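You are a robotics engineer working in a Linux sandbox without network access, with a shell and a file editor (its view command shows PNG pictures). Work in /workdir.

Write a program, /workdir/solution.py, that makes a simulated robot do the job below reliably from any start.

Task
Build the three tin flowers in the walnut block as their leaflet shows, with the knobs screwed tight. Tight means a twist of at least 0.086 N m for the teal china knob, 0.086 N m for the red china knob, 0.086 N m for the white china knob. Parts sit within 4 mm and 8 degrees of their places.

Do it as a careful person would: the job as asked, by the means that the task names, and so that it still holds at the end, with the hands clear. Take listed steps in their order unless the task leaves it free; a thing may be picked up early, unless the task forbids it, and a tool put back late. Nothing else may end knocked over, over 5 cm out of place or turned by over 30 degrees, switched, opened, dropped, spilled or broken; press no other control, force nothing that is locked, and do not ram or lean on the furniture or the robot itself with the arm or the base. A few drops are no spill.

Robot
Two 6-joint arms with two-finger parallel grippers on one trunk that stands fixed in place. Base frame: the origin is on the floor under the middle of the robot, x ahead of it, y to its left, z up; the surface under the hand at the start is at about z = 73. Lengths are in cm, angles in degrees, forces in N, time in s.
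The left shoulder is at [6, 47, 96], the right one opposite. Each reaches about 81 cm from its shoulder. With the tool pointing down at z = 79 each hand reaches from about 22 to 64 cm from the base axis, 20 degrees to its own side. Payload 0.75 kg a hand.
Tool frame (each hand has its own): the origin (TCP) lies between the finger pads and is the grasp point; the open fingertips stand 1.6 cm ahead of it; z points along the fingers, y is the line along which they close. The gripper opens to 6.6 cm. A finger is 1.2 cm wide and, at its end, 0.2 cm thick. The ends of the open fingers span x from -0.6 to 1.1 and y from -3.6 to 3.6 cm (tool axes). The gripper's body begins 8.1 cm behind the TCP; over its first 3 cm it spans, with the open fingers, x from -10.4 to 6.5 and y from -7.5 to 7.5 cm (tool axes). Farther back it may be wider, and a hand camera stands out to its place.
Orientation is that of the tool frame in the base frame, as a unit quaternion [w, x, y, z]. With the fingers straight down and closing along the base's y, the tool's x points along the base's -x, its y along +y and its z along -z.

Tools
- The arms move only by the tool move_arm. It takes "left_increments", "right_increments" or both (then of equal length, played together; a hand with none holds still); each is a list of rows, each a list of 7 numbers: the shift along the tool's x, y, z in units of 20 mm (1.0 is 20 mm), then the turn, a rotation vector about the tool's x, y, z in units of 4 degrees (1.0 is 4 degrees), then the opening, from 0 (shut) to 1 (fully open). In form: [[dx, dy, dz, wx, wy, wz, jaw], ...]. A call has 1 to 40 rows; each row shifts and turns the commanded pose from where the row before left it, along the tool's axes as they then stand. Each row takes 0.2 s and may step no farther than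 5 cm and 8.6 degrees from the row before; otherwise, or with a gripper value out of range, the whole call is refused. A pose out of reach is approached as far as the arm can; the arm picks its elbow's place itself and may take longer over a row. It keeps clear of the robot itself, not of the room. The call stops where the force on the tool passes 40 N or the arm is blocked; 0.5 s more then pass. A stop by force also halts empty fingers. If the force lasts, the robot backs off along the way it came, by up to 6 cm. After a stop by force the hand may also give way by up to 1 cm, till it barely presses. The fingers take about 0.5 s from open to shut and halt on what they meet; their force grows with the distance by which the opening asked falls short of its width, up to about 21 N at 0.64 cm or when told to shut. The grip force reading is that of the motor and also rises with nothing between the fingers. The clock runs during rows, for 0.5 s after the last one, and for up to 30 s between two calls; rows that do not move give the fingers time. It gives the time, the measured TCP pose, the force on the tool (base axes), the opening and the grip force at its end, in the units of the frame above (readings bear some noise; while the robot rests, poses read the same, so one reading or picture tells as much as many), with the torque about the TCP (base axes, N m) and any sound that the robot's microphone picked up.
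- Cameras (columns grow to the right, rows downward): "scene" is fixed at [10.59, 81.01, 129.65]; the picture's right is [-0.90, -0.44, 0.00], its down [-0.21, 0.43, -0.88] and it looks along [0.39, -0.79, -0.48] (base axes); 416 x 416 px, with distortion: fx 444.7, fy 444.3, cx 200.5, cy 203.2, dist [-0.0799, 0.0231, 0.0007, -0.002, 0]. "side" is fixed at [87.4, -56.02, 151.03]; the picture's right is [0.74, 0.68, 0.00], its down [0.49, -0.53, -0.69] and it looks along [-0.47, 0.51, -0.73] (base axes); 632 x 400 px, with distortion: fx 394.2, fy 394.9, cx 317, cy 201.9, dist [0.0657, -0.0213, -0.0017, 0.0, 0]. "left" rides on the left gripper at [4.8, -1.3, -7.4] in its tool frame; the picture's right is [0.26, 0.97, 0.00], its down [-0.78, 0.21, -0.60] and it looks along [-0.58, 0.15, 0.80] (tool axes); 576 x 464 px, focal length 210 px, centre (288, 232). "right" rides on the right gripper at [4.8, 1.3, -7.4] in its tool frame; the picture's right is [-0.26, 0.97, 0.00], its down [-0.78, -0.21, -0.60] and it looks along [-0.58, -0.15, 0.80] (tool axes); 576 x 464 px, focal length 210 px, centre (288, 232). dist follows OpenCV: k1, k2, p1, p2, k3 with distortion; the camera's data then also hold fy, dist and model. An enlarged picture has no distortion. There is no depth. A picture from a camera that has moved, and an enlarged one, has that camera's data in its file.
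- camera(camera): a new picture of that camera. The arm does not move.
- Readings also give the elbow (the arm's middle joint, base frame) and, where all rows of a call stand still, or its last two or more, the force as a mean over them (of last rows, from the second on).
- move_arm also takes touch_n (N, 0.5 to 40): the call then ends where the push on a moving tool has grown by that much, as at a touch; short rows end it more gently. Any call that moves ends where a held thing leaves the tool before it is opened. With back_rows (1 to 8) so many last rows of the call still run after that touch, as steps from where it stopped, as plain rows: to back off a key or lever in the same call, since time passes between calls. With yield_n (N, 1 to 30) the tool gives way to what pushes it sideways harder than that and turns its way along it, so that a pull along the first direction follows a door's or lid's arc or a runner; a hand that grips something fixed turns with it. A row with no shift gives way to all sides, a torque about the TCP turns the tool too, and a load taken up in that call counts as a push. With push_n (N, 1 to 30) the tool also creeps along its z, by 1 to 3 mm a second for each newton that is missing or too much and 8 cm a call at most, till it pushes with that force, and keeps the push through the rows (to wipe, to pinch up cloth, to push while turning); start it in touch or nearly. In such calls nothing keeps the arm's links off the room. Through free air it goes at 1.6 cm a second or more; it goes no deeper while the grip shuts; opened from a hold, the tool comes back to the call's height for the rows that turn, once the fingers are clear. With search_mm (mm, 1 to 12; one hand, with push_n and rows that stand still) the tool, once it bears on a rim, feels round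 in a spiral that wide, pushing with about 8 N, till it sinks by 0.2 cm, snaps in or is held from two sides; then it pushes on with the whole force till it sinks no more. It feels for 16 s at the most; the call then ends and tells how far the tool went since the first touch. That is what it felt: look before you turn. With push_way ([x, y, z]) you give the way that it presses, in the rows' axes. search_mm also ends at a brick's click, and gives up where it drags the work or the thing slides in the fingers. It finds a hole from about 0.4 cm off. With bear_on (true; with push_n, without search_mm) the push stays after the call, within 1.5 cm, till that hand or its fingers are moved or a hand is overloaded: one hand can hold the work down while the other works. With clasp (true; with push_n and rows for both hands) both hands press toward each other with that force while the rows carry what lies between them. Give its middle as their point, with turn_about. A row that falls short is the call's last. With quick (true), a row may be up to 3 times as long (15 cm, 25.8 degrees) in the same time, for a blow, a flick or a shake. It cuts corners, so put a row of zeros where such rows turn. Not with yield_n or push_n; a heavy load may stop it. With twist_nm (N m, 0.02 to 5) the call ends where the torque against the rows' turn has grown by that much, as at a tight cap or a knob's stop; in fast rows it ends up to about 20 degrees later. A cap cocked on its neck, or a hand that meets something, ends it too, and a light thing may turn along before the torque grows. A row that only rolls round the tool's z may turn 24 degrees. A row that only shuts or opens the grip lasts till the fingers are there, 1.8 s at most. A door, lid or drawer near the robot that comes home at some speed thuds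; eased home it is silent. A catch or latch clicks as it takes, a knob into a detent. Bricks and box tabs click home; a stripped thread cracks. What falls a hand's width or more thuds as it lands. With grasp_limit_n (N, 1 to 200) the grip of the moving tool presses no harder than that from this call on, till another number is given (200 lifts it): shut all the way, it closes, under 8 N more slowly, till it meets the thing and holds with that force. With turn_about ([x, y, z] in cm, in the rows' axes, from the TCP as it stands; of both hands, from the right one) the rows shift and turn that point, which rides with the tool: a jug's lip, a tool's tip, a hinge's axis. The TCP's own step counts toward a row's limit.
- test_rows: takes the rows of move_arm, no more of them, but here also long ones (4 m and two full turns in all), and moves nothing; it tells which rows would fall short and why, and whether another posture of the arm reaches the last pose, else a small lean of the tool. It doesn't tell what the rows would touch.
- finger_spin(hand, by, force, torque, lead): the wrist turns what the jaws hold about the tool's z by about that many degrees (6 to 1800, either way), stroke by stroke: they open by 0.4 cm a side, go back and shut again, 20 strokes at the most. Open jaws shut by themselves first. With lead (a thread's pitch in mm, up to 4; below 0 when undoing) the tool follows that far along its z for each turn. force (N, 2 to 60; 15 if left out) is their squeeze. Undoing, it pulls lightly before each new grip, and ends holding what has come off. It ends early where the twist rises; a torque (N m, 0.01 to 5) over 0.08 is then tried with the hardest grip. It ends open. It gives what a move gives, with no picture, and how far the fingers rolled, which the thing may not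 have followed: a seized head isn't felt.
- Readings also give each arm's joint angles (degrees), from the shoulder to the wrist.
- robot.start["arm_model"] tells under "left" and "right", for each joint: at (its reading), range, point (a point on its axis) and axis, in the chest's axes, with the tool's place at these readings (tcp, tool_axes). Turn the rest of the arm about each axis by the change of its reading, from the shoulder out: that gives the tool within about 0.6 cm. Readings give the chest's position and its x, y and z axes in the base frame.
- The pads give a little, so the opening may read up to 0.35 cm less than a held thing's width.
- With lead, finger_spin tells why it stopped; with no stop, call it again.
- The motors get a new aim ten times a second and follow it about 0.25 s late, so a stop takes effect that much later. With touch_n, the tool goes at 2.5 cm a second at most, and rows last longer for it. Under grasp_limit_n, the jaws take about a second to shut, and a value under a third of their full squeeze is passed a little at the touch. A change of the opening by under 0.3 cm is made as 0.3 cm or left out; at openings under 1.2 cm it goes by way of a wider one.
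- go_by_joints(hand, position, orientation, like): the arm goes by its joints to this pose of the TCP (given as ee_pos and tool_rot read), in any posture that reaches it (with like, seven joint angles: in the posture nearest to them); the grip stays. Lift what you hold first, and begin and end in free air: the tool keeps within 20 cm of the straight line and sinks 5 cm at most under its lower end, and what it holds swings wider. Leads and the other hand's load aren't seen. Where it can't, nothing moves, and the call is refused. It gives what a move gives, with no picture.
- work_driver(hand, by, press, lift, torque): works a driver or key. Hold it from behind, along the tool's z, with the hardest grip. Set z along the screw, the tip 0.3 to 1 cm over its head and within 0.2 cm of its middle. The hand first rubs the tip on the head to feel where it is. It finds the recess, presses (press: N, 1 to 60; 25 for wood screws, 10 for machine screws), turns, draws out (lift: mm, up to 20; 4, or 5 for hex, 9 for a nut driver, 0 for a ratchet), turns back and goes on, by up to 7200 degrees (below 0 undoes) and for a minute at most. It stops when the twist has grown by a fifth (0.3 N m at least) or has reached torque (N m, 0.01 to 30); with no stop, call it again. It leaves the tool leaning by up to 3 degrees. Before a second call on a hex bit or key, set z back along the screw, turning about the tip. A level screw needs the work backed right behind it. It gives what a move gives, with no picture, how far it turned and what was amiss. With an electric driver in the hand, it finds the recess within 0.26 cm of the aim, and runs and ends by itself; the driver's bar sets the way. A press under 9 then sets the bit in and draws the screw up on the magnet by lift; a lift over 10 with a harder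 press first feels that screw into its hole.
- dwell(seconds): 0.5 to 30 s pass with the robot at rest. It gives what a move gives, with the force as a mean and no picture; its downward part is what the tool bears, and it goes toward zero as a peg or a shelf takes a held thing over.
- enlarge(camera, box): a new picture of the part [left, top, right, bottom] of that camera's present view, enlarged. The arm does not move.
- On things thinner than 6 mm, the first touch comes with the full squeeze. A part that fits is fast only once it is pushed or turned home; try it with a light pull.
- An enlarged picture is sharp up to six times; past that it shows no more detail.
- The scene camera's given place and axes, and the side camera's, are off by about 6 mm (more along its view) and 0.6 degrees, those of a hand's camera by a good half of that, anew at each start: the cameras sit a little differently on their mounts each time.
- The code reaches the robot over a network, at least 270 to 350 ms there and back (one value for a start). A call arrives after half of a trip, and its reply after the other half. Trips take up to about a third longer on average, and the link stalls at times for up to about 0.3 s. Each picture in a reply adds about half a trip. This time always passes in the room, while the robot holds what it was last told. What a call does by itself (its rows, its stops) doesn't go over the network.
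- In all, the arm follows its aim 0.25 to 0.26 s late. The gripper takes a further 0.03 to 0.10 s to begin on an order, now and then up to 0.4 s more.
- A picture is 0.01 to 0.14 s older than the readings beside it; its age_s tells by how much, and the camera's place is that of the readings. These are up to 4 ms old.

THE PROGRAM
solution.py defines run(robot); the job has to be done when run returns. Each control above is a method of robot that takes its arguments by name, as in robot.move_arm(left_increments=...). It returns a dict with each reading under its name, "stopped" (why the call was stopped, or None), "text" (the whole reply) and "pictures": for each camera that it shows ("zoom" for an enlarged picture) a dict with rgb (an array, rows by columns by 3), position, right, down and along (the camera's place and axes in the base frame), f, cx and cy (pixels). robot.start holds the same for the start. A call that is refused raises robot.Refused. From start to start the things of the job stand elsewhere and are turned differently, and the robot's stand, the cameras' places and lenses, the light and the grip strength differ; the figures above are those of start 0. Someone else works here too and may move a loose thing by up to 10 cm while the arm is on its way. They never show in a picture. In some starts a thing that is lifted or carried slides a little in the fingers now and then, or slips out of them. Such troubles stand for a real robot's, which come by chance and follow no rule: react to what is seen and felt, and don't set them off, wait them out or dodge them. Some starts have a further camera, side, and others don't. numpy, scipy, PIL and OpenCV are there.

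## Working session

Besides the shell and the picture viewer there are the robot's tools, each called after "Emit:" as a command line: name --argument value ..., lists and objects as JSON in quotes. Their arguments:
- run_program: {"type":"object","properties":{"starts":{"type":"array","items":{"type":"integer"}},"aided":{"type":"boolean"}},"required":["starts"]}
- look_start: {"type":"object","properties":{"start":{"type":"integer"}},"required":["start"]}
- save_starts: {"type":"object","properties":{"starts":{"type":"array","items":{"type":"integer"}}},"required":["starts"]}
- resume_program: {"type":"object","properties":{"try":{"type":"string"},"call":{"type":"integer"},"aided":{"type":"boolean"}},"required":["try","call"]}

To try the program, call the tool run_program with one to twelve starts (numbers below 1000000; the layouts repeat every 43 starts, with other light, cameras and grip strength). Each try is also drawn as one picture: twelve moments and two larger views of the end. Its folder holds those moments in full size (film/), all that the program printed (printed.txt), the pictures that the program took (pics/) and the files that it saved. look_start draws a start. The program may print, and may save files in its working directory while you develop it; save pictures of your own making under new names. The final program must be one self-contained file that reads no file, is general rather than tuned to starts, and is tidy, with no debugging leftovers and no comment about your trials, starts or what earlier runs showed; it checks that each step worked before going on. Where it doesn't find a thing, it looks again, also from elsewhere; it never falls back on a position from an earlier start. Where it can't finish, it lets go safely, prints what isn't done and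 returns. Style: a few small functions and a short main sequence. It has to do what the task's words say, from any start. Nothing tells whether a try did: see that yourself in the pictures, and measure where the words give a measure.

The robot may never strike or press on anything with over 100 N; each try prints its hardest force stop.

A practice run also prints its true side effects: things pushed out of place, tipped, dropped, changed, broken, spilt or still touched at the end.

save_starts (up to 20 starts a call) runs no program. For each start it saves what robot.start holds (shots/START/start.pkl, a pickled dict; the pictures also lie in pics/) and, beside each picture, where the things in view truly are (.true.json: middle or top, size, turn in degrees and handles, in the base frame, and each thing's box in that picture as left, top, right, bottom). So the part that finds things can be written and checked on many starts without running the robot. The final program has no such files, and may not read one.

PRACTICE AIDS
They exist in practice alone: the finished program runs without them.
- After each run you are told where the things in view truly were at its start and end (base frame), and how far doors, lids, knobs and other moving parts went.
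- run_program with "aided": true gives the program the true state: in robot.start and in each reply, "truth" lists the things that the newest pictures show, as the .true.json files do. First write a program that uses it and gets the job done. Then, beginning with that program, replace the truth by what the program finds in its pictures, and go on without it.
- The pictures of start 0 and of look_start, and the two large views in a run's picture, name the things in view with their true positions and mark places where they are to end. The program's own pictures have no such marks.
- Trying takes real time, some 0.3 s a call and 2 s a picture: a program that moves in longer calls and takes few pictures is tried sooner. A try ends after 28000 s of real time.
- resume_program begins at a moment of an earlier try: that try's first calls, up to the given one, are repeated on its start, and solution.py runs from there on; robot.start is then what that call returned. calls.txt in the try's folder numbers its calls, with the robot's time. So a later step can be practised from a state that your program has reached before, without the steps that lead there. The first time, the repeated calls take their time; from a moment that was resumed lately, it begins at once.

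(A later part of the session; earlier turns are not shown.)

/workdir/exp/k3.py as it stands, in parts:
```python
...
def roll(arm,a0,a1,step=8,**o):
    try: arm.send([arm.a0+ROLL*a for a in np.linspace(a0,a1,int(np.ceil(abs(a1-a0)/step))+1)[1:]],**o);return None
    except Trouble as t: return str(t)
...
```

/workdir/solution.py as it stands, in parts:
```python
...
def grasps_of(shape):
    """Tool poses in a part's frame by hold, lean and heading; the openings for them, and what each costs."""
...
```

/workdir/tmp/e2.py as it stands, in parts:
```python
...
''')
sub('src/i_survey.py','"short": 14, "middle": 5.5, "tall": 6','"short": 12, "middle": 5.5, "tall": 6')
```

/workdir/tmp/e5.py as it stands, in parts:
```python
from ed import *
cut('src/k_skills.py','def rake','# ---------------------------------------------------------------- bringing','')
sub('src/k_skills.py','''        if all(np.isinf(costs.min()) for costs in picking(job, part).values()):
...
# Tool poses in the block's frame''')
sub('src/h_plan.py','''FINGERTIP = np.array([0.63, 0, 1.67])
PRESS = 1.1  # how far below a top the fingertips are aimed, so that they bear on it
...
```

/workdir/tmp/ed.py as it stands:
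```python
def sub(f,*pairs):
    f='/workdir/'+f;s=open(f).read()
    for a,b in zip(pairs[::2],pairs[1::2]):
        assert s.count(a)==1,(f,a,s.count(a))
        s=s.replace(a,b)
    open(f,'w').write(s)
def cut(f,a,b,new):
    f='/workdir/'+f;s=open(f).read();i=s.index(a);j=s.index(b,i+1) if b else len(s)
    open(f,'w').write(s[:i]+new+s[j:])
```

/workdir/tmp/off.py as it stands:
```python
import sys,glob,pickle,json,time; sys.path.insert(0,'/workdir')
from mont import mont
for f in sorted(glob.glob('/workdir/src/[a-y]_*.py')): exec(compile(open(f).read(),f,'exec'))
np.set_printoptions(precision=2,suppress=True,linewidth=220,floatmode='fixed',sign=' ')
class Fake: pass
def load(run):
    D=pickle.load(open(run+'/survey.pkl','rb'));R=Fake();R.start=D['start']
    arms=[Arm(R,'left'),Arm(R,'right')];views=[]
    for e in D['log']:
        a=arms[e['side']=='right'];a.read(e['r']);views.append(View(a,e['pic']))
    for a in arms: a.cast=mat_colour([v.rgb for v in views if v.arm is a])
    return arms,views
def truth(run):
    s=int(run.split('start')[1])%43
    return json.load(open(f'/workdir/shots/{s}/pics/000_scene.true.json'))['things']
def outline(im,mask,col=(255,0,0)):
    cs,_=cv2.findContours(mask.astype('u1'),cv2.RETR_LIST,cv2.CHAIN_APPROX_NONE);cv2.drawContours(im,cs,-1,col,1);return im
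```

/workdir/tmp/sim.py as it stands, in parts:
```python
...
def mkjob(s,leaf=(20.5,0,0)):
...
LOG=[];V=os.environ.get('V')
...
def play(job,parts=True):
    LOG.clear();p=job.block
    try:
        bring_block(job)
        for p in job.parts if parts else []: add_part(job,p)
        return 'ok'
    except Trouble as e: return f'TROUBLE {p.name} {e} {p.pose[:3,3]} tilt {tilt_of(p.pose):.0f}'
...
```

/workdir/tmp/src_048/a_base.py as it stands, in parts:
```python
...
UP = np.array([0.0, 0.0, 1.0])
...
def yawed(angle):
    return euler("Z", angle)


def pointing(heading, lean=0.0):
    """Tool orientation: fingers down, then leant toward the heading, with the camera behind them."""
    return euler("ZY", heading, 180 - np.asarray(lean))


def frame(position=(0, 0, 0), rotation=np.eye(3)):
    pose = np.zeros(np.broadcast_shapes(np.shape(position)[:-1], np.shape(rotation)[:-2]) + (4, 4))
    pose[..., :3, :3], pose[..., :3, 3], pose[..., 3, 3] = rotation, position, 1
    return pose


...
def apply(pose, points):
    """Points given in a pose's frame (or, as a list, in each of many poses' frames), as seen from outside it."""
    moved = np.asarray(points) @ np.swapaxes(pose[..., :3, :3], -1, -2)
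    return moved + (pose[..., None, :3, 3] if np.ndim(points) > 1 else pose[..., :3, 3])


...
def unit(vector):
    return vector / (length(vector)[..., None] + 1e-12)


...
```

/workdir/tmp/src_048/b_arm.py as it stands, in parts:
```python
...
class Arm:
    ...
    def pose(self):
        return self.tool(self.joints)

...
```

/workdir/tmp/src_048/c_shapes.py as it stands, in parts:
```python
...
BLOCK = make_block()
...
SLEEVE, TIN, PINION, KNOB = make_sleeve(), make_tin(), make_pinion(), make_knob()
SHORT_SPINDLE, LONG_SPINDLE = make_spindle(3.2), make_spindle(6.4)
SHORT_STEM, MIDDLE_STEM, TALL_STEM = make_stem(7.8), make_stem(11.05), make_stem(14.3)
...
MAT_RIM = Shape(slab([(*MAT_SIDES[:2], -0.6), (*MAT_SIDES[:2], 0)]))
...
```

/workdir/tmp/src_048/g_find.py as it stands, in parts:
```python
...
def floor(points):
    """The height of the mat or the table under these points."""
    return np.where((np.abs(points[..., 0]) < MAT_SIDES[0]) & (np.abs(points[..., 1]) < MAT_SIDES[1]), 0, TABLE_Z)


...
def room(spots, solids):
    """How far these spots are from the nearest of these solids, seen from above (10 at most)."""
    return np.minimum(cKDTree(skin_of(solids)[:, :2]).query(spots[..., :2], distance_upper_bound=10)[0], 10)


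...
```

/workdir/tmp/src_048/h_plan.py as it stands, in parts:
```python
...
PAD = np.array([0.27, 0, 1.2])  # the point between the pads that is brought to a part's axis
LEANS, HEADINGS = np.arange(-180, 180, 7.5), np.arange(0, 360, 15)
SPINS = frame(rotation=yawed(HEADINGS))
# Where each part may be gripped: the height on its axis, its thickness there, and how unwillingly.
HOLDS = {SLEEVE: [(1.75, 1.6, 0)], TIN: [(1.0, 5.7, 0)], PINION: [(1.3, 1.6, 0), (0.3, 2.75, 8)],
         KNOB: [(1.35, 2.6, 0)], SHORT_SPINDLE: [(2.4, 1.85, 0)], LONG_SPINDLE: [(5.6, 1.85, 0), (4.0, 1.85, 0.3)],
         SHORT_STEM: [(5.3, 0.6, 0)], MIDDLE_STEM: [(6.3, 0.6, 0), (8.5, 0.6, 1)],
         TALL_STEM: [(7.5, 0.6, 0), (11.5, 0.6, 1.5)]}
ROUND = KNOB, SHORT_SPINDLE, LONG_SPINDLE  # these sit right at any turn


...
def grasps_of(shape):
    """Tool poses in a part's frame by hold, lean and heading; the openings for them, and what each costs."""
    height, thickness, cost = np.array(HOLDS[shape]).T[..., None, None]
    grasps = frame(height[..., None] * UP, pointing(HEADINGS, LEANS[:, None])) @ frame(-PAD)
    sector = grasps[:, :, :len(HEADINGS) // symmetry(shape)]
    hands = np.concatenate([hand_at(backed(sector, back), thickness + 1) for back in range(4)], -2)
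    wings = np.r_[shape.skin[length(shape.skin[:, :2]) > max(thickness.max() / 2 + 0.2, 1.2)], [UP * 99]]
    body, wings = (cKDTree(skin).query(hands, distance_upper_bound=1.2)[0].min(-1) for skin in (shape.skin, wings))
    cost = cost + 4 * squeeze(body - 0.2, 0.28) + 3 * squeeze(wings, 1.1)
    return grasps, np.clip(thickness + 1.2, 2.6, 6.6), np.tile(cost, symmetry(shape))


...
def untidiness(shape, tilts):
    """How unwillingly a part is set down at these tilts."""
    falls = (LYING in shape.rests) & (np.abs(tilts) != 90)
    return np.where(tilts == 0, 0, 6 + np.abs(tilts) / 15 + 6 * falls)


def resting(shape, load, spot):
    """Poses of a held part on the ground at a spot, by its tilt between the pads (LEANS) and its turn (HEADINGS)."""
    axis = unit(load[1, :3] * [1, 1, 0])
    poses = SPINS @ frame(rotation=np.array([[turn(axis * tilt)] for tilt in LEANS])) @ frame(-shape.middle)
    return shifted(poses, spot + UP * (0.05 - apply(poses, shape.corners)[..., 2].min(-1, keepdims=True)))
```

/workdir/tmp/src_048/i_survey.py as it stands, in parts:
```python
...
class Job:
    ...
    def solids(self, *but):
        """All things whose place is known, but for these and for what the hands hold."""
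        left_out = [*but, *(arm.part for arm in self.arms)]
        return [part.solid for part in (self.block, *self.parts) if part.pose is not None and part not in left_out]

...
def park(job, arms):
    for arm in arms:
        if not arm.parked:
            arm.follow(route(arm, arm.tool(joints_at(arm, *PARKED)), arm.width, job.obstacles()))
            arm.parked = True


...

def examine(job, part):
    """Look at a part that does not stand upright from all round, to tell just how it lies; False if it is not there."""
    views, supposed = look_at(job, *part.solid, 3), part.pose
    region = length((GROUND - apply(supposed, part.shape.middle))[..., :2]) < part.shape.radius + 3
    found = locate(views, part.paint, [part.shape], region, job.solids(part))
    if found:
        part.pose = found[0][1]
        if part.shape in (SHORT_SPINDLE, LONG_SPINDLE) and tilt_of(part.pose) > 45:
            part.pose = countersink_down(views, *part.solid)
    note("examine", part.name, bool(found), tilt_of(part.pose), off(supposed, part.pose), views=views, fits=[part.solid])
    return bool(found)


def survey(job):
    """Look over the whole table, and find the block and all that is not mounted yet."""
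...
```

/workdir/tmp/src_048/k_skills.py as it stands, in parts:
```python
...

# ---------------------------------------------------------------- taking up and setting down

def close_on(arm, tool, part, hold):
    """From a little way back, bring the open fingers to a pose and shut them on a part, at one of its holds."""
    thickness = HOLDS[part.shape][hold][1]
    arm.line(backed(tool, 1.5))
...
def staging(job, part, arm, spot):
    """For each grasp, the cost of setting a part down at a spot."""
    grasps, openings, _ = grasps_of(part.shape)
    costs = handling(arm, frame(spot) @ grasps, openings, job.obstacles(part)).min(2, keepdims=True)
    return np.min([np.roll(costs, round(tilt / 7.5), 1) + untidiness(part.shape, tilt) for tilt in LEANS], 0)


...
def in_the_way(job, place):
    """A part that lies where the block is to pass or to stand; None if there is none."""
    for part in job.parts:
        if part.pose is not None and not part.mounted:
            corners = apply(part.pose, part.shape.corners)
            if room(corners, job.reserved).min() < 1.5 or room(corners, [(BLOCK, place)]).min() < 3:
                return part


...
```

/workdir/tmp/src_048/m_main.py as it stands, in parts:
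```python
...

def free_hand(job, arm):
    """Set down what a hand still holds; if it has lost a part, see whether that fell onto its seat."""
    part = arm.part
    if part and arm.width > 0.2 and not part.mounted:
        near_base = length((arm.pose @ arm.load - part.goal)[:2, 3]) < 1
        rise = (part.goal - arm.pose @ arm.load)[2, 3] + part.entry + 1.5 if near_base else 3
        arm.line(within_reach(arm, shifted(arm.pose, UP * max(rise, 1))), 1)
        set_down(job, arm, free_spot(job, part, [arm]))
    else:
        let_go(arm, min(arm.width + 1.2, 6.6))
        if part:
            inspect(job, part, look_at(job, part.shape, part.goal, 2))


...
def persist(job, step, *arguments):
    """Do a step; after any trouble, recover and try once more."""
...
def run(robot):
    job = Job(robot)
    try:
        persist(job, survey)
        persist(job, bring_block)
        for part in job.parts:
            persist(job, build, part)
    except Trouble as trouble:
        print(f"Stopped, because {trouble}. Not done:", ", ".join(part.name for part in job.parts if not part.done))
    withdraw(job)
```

```bash
cd /workdir/tmp && export OMP_NUM_THREADS=1 && python3 - <<'E'
from ed import *
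cut('src/h_plan.py','# Where each part may be gripped','ROUND = KNOB','''# Where each part may be gripped: the height on its axis, its thickness there, and how unwillingly.
# A thickness that equals the part's height is a hold by its two ends, which only serves to move it when it is lying.
HOLDS = {SLEEVE: [(1.75, 1.6, 0), (1.1, 2.2, 8)], TIN: [(1.0, 5.7, 0)], PINION: [(1.3, 1.6, 0), (0.3, 2.75, 8)],
         KNOB: [(1.35, 2.6, 0)], SHORT_SPINDLE: [(2.4, 1.85, 0)], LONG_SPINDLE: [(5.6, 1.85, 0), (4.0, 1.85, 0.3)],
         SHORT_STEM: [(5.3, 0.6, 0)], MIDDLE_STEM: [(6.3, 0.6, 0), (8.5, 0.6, 1)],
         TALL_STEM: [(7.5, 0.6, 0), (11.5, 0.6, 1.5)]}
''')
sub('src/h_plan.py','''    grasps = frame(height[..., None] * UP, pointing(HEADINGS, LEANS[:, None])) @ frame(-PAD)
''','''    endwise = np.isclose(thickness, shape.height)
    grasps = frame(height[..., None] * UP, pointing(HEADINGS, LEANS[:, None]) @ yawed(90 * endwise)) @ frame(-PAD)
    cost = np.where(endwise & (np.abs(LEANS[:, None]) != 90), np.inf, cost)
''',
'''    axis = unit(load[1, :3] * [1, 1, 0])
''','''    axis = unit(load[1, :3] * [1, 1, 0]) if abs(load[1, 2]) < 0.7 else np.eye(3)[0]
''')
sub('src/k_skills.py','''    return np.min([np.roll(costs, round(tilt / 7.5), 1) + untidiness(part.shape, tilt) for tilt in LEANS], 0)
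''','''    costs = np.min([np.roll(costs, round(tilt / 7.5), 1) + untidiness(part.shape, tilt) for tilt in LEANS], 0)
    return np.where(np.abs(grasps[..., 2, 1]) > 0.7, untidiness(part.shape, 90), costs)
''','''    for arm in arms:
        costs += (np.abs(''','''    for solid in job.reserved:
        costs += 100 * (room(spots, [solid]) < BERTH + part.shape.radius + 0.3)
    for arm in arms:
        costs += (np.abs(''','''room(corners, [(BLOCK, place)]).min() < 3:''','''room(corners, [(BLOCK, place)]).min() < BERTH:''',
'''# ---------------------------------------------------------------- taking up and setting down
''','''# ---------------------------------------------------------------- taking up and setting down

BERTH = 3  # the room that is kept free around the block's working place

''')
sub('src/i_survey.py','''            examine(job, part)
''','''            examine(job, part)


def find_things(job):
    """Survey the table, and once more if a part was not seen."""
    survey(job)
    if any(part.pose is None for part in job.parts):
        survey(job)
''')
sub('src/m_main.py','''        free_hand(job, arm)
    survey(job)''','''        free_hand(job, arm)
    find_things(job)''','persist(job, survey)','persist(job, find_things)')
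E
(V=1 timeout 200 python3 sim.py 28 | grep -v "seat\|fetch"| head -50) & (V=1 timeout 200 python3 sim.py 34 > o2.txt; grep -v seat o2.txt | sed -n 15,50p); wait
```

```text
  pick tall stem left [ 12.00  24.50   0.00] tilt 0.00 lean 22.50 az 60
  fetch short flower's leaf sleeve ((left True 5.75) (right True inf) (left False 5.76) (left False 2.99)) (1.65 0.00)
  fetch middle flower's leaf sleeve ((left True inf) (right True inf) (left False 29.16) (left False 24.01)) (1.65 0.00)
  fetch tall flower's leaf sleeve ((left True inf) (right True 0.03)) (1.65 0.00)
  pick short flower's leaf sleeve right [ -5.40 -25.20   0.00] tilt 0.00 lean 0.00 az 0
  fetch middle flower's leaf sleeve ((left True inf) (right True inf) (left False 24.01) (left False 28.17)) (0.05 1.15)
  fetch tall flower's leaf sleeve ((left True 0.19) (right True inf)) (0.05 1.15)
  pick middle flower's leaf sleeve left [-11.40  32.40   0.00] tilt 0.00 lean 7.50 az 165
  fetch tall flower's leaf sleeve ((left True inf) (right True inf) (left False 26.61) (left False 27.03)) (0.83 0.81)
  pick tall flower's leaf sleeve left [18.32 35.82 -0.40] tilt 90.00 lean 90.00 az 75
  set down tall flower's leaf sleeve [-6.60 32.40  0.00] -90.00 10.46
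  fetch tall flower's leaf sleeve ((left True 15.35) (right True inf) (left False 19.30) (left False 21.99)) (0.83 0.81)
  pick tall flower's leaf sleeve left [-5.82 31.62  0.80] tilt 90.00 lean 52.50 az 120
  fetch middle flower's spindle ((left True inf) (right True 0.37)) (0.00 0.18)
  pick middle flower's spindle right [ -0.60 -42.00  -1.20] tilt 0.00 lean -15.00 az 210
  fetch tall flower's spindle ((left True 0.32) (right True inf)) (0.13 0.00)
  pick tall flower's spindle left [  2.38  32.74   0.00] tilt 0.00 lean -7.50 az 0
  fetch brass tin ((left True inf) (right True 0.00)) (2.19 0.00)
  pick brass tin right [  4.21 -32.46   0.00] tilt 0.00 lean 0.00 az 0
  fetch copper tin ((left True inf) (right True 0.40)) (0.00 0.18)
  pick copper tin right [ 12.41 -23.94   0.00] tilt 0.00 lean -15.00 az 210
  fetch silver tin ((left True inf) (right True 0.00)) (0.05 0.00)
  pick silver tin right [  2.77 -19.20   0.00] tilt 0.00 lean 0.00 az 135
  fetch short flower's pinion ((left True inf) (right True 1.39)) (3.98 0.73)
  fetch middle flower's pinion ((left True inf) (right True 0.78)) (3.98 0.73)
  fetch tall flower's pinion ((left True inf) (right True 0.78)) (3.98 0.73)
  pick short flower's pinion right [  7.80 -42.00  -1.20] tilt 0.00 lean 7.50 az 165
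  fetch middle flower's pinion ((left True inf) (right True 1.17)) (0.52 0.98)
  fetch tall flower's pinion ((left True inf) (right True 1.44)) (0.52 0.98)
  pick middle flower's pinion right [ 14.12 -35.01   0.00] tilt 0.00 lean 15.00 az 30
  fetch tall flower's pinion ((left True inf) (right True 1.35)) (0.70 0.52)
  pick tall flower's pinion right [15.25 -0.03  0.00] tilt 0.00 lean -15.00 az 270
  fetch white knob ((left True inf) (right True 0.00)) (3.48 0.00)
  pick white knob right [ -6.45 -14.51   0.00] tilt 0.00 lean 0.00 az 0
  fetch teal knob ((left True inf) (right True 0.37)) (0.00 0.18)
  pick teal knob right [-14.76  -8.29   0.00] tilt 0.00 lean -15.00 az 300
  pick short flower's leaf sleeve left [-12.30  22.90   0.00] tilt 0.00 lean 0.00 az 0
  set down short flower's leaf sleeve [-3.00 32.40  0.00] 0.00 0.00
  pick middle flower's leaf sleeve right [  4.80  16.50   0.00] tilt 0.00 lean 15.00 az 0
  set down middle flower's leaf sleeve [ -1.80 -18.00   0.00] 0.00 0.18
  pick middle flower's spindle right [-7.20 13.40  0.00] tilt 0.00 lean 0.00 az 0
  set down middle flower's spindle [  1.80 -30.00   0.00] 0.00 0.00
  pick short flower's pinion right [-7.00 -3.10  0.00] tilt 0.00 lean 0.00 az 210
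  set down short flower's pinion [  0.60 -45.60  -1.20] 0.00 0.06
  drag right 7 8 (0 1 1)
  pick short stem left [ 12.00  18.00   0.00] tilt 0.00 lean 30.00 az 90
  pick middle stem left [ 12.00  31.00   0.00] tilt 0.00 lean 0.00 az 315
  pick tall stem left [ 12.00  24.50   0.00] tilt 0.00 lean -7.50 az 255
  pick short flower's leaf sleeve right [ -1.80 -18.00   0.00] tilt 0.00 lean 0.00 az 0
  pick middle flower's leaf sleeve left [-3.00 32.40  0.00] tilt 0.00 lean 7.50 az 0
  pick tall flower's leaf sleeve left [-9.60 31.00  0.00] tilt 0.00 lean -7.50 az 180
  pick middle flower's spindle right [  1.80 -30.00   0.00] tilt 0.00 lean -7.50 az 0
  pick tall flower's spindle right [ 12.20  11.00   0.00] tilt 0.00 lean 15.00 az 195
  pick brass tin right [ -5.10 -36.80   0.00] tilt 0.00 lean 0.00 az 90
  pick copper tin right [  7.30 -21.60   0.00] tilt 0.00 lean -7.50 az 120
  pick silver tin right [13.70 -8.50  0.00] tilt 0.00 lean 0.00 az 225
  pick short flower's pinion right [  9.10 -42.90  -1.20] tilt 0.00 lean 7.50 az 15
  pick middle flower's pinion right [  0.60 -45.60  -1.20] tilt 0.00 lean -7.50 az 0
  pick tall flower's pinion right [-14.20 -10.80   0.00] tilt 0.00 lean 0.00 az 180
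  pick white knob right [  7.67 -34.94   0.00] tilt 0.00 lean 0.00 az 0
  pick teal knob right [ -6.40 -26.10   0.00] tilt 0.00 lean -7.50 az 60
  pick red knob right [-11.64 -25.13   0.00] tilt 0.00 lean -7.50 az 0
28 mv:sleeve mv:sleeve mv:spindle mv:pinion drag ok 74s
```

```bash
cd /workdir/tmp && export OMP_NUM_THREADS=1 && cat > fz.py <<'E'
from sim import *
half=int(sys.argv[1]);t0=time.time()
def displace(job,p,rng):
    for _ in range(200):
        a=rng.uniform(0,6.28);c=p.pose[:3,3]*[1,1,0]+rng.uniform(4,10)*np.array([np.cos(a),np.sin(a),0])
        P=frame(c+UP*floor(c),yawed(rng.uniform(0,360)));cs=apply(P,p.shape.corners)
        if room(cs,job.solids(p)+job.fixtures+[(MAT_RIM,frame())]).min()>.8 and c[0]>-19: p.pose=P;return
for rnd in range(9):
  for s in sorted(range(half,40,2),key=lambda s:(s<28,s)):
    if time.time()-t0>float(sys.argv[2]): sys.exit()
    job=mkjob(s);rng=np.random.default_rng(s+100*rnd)
    if rnd:
        for p in rng.choice(job.parts[3:],5,replace=False): displace(job,p,rng)
    r=play(job,False);print(rnd,s,*LOG,r,flush=True)
E
python3 fz.py 0 230 > o1.txt 2>&1 & python3 fz.py 1 230 > o2.txt 2>&1; wait; cat o1.txt o2.txt | wc -l; cat o1.txt o2.txt | awk 'NF>8 || !/ok$/'
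```

```text
52
1 30 mv:sleeve mv:tin mv:pinion mv:knob mv:knob drag ok
0 13 mv:sleeve mv:spindle mv:spindle mv:tin mv:knob mv:knob drag ok
```

```bash
cd /workdir && python3 final.py && cp -r src tmp/src_049 && cp solution.py tmp/solution_049.py && python3 -c "
import solution as s
for sh in s.HOLDS: g,o,c=s.grasps_of(sh);print(g.shape,o.ravel(),c.shape,[int(s.np.isfinite(x).sum()) for x in c])"
```

```text
unused globals ['run']
unused attrs set() []
1924 lines; longest 120
(2, 48, 24, 4, 4) [2.8 3.4] (2, 48, 24) [510, 48]
(1, 48, 24, 4, 4) [6.6] (1, 48, 24) [1152]
(2, 48, 24, 4, 4) [2.8  3.95] (2, 48, 24) [708, 1152]
(1, 48, 24, 4, 4) [3.8] (1, 48, 24) [1152]
(1, 48, 24, 4, 4) [3.05] (1, 48, 24) [1152]
(2, 48, 24, 4, 4) [3.05 3.05] (2, 48, 24) [1152, 1152]
(1, 48, 24, 4, 4) [2.6] (1, 48, 24) [1004]
(2, 48, 24, 4, 4) [2.6 2.6] (2, 48, 24) [1080, 1132]
(2, 48, 24, 4, 4) [2.6 2.6] (2, 48, 24) [1152, 988]
```

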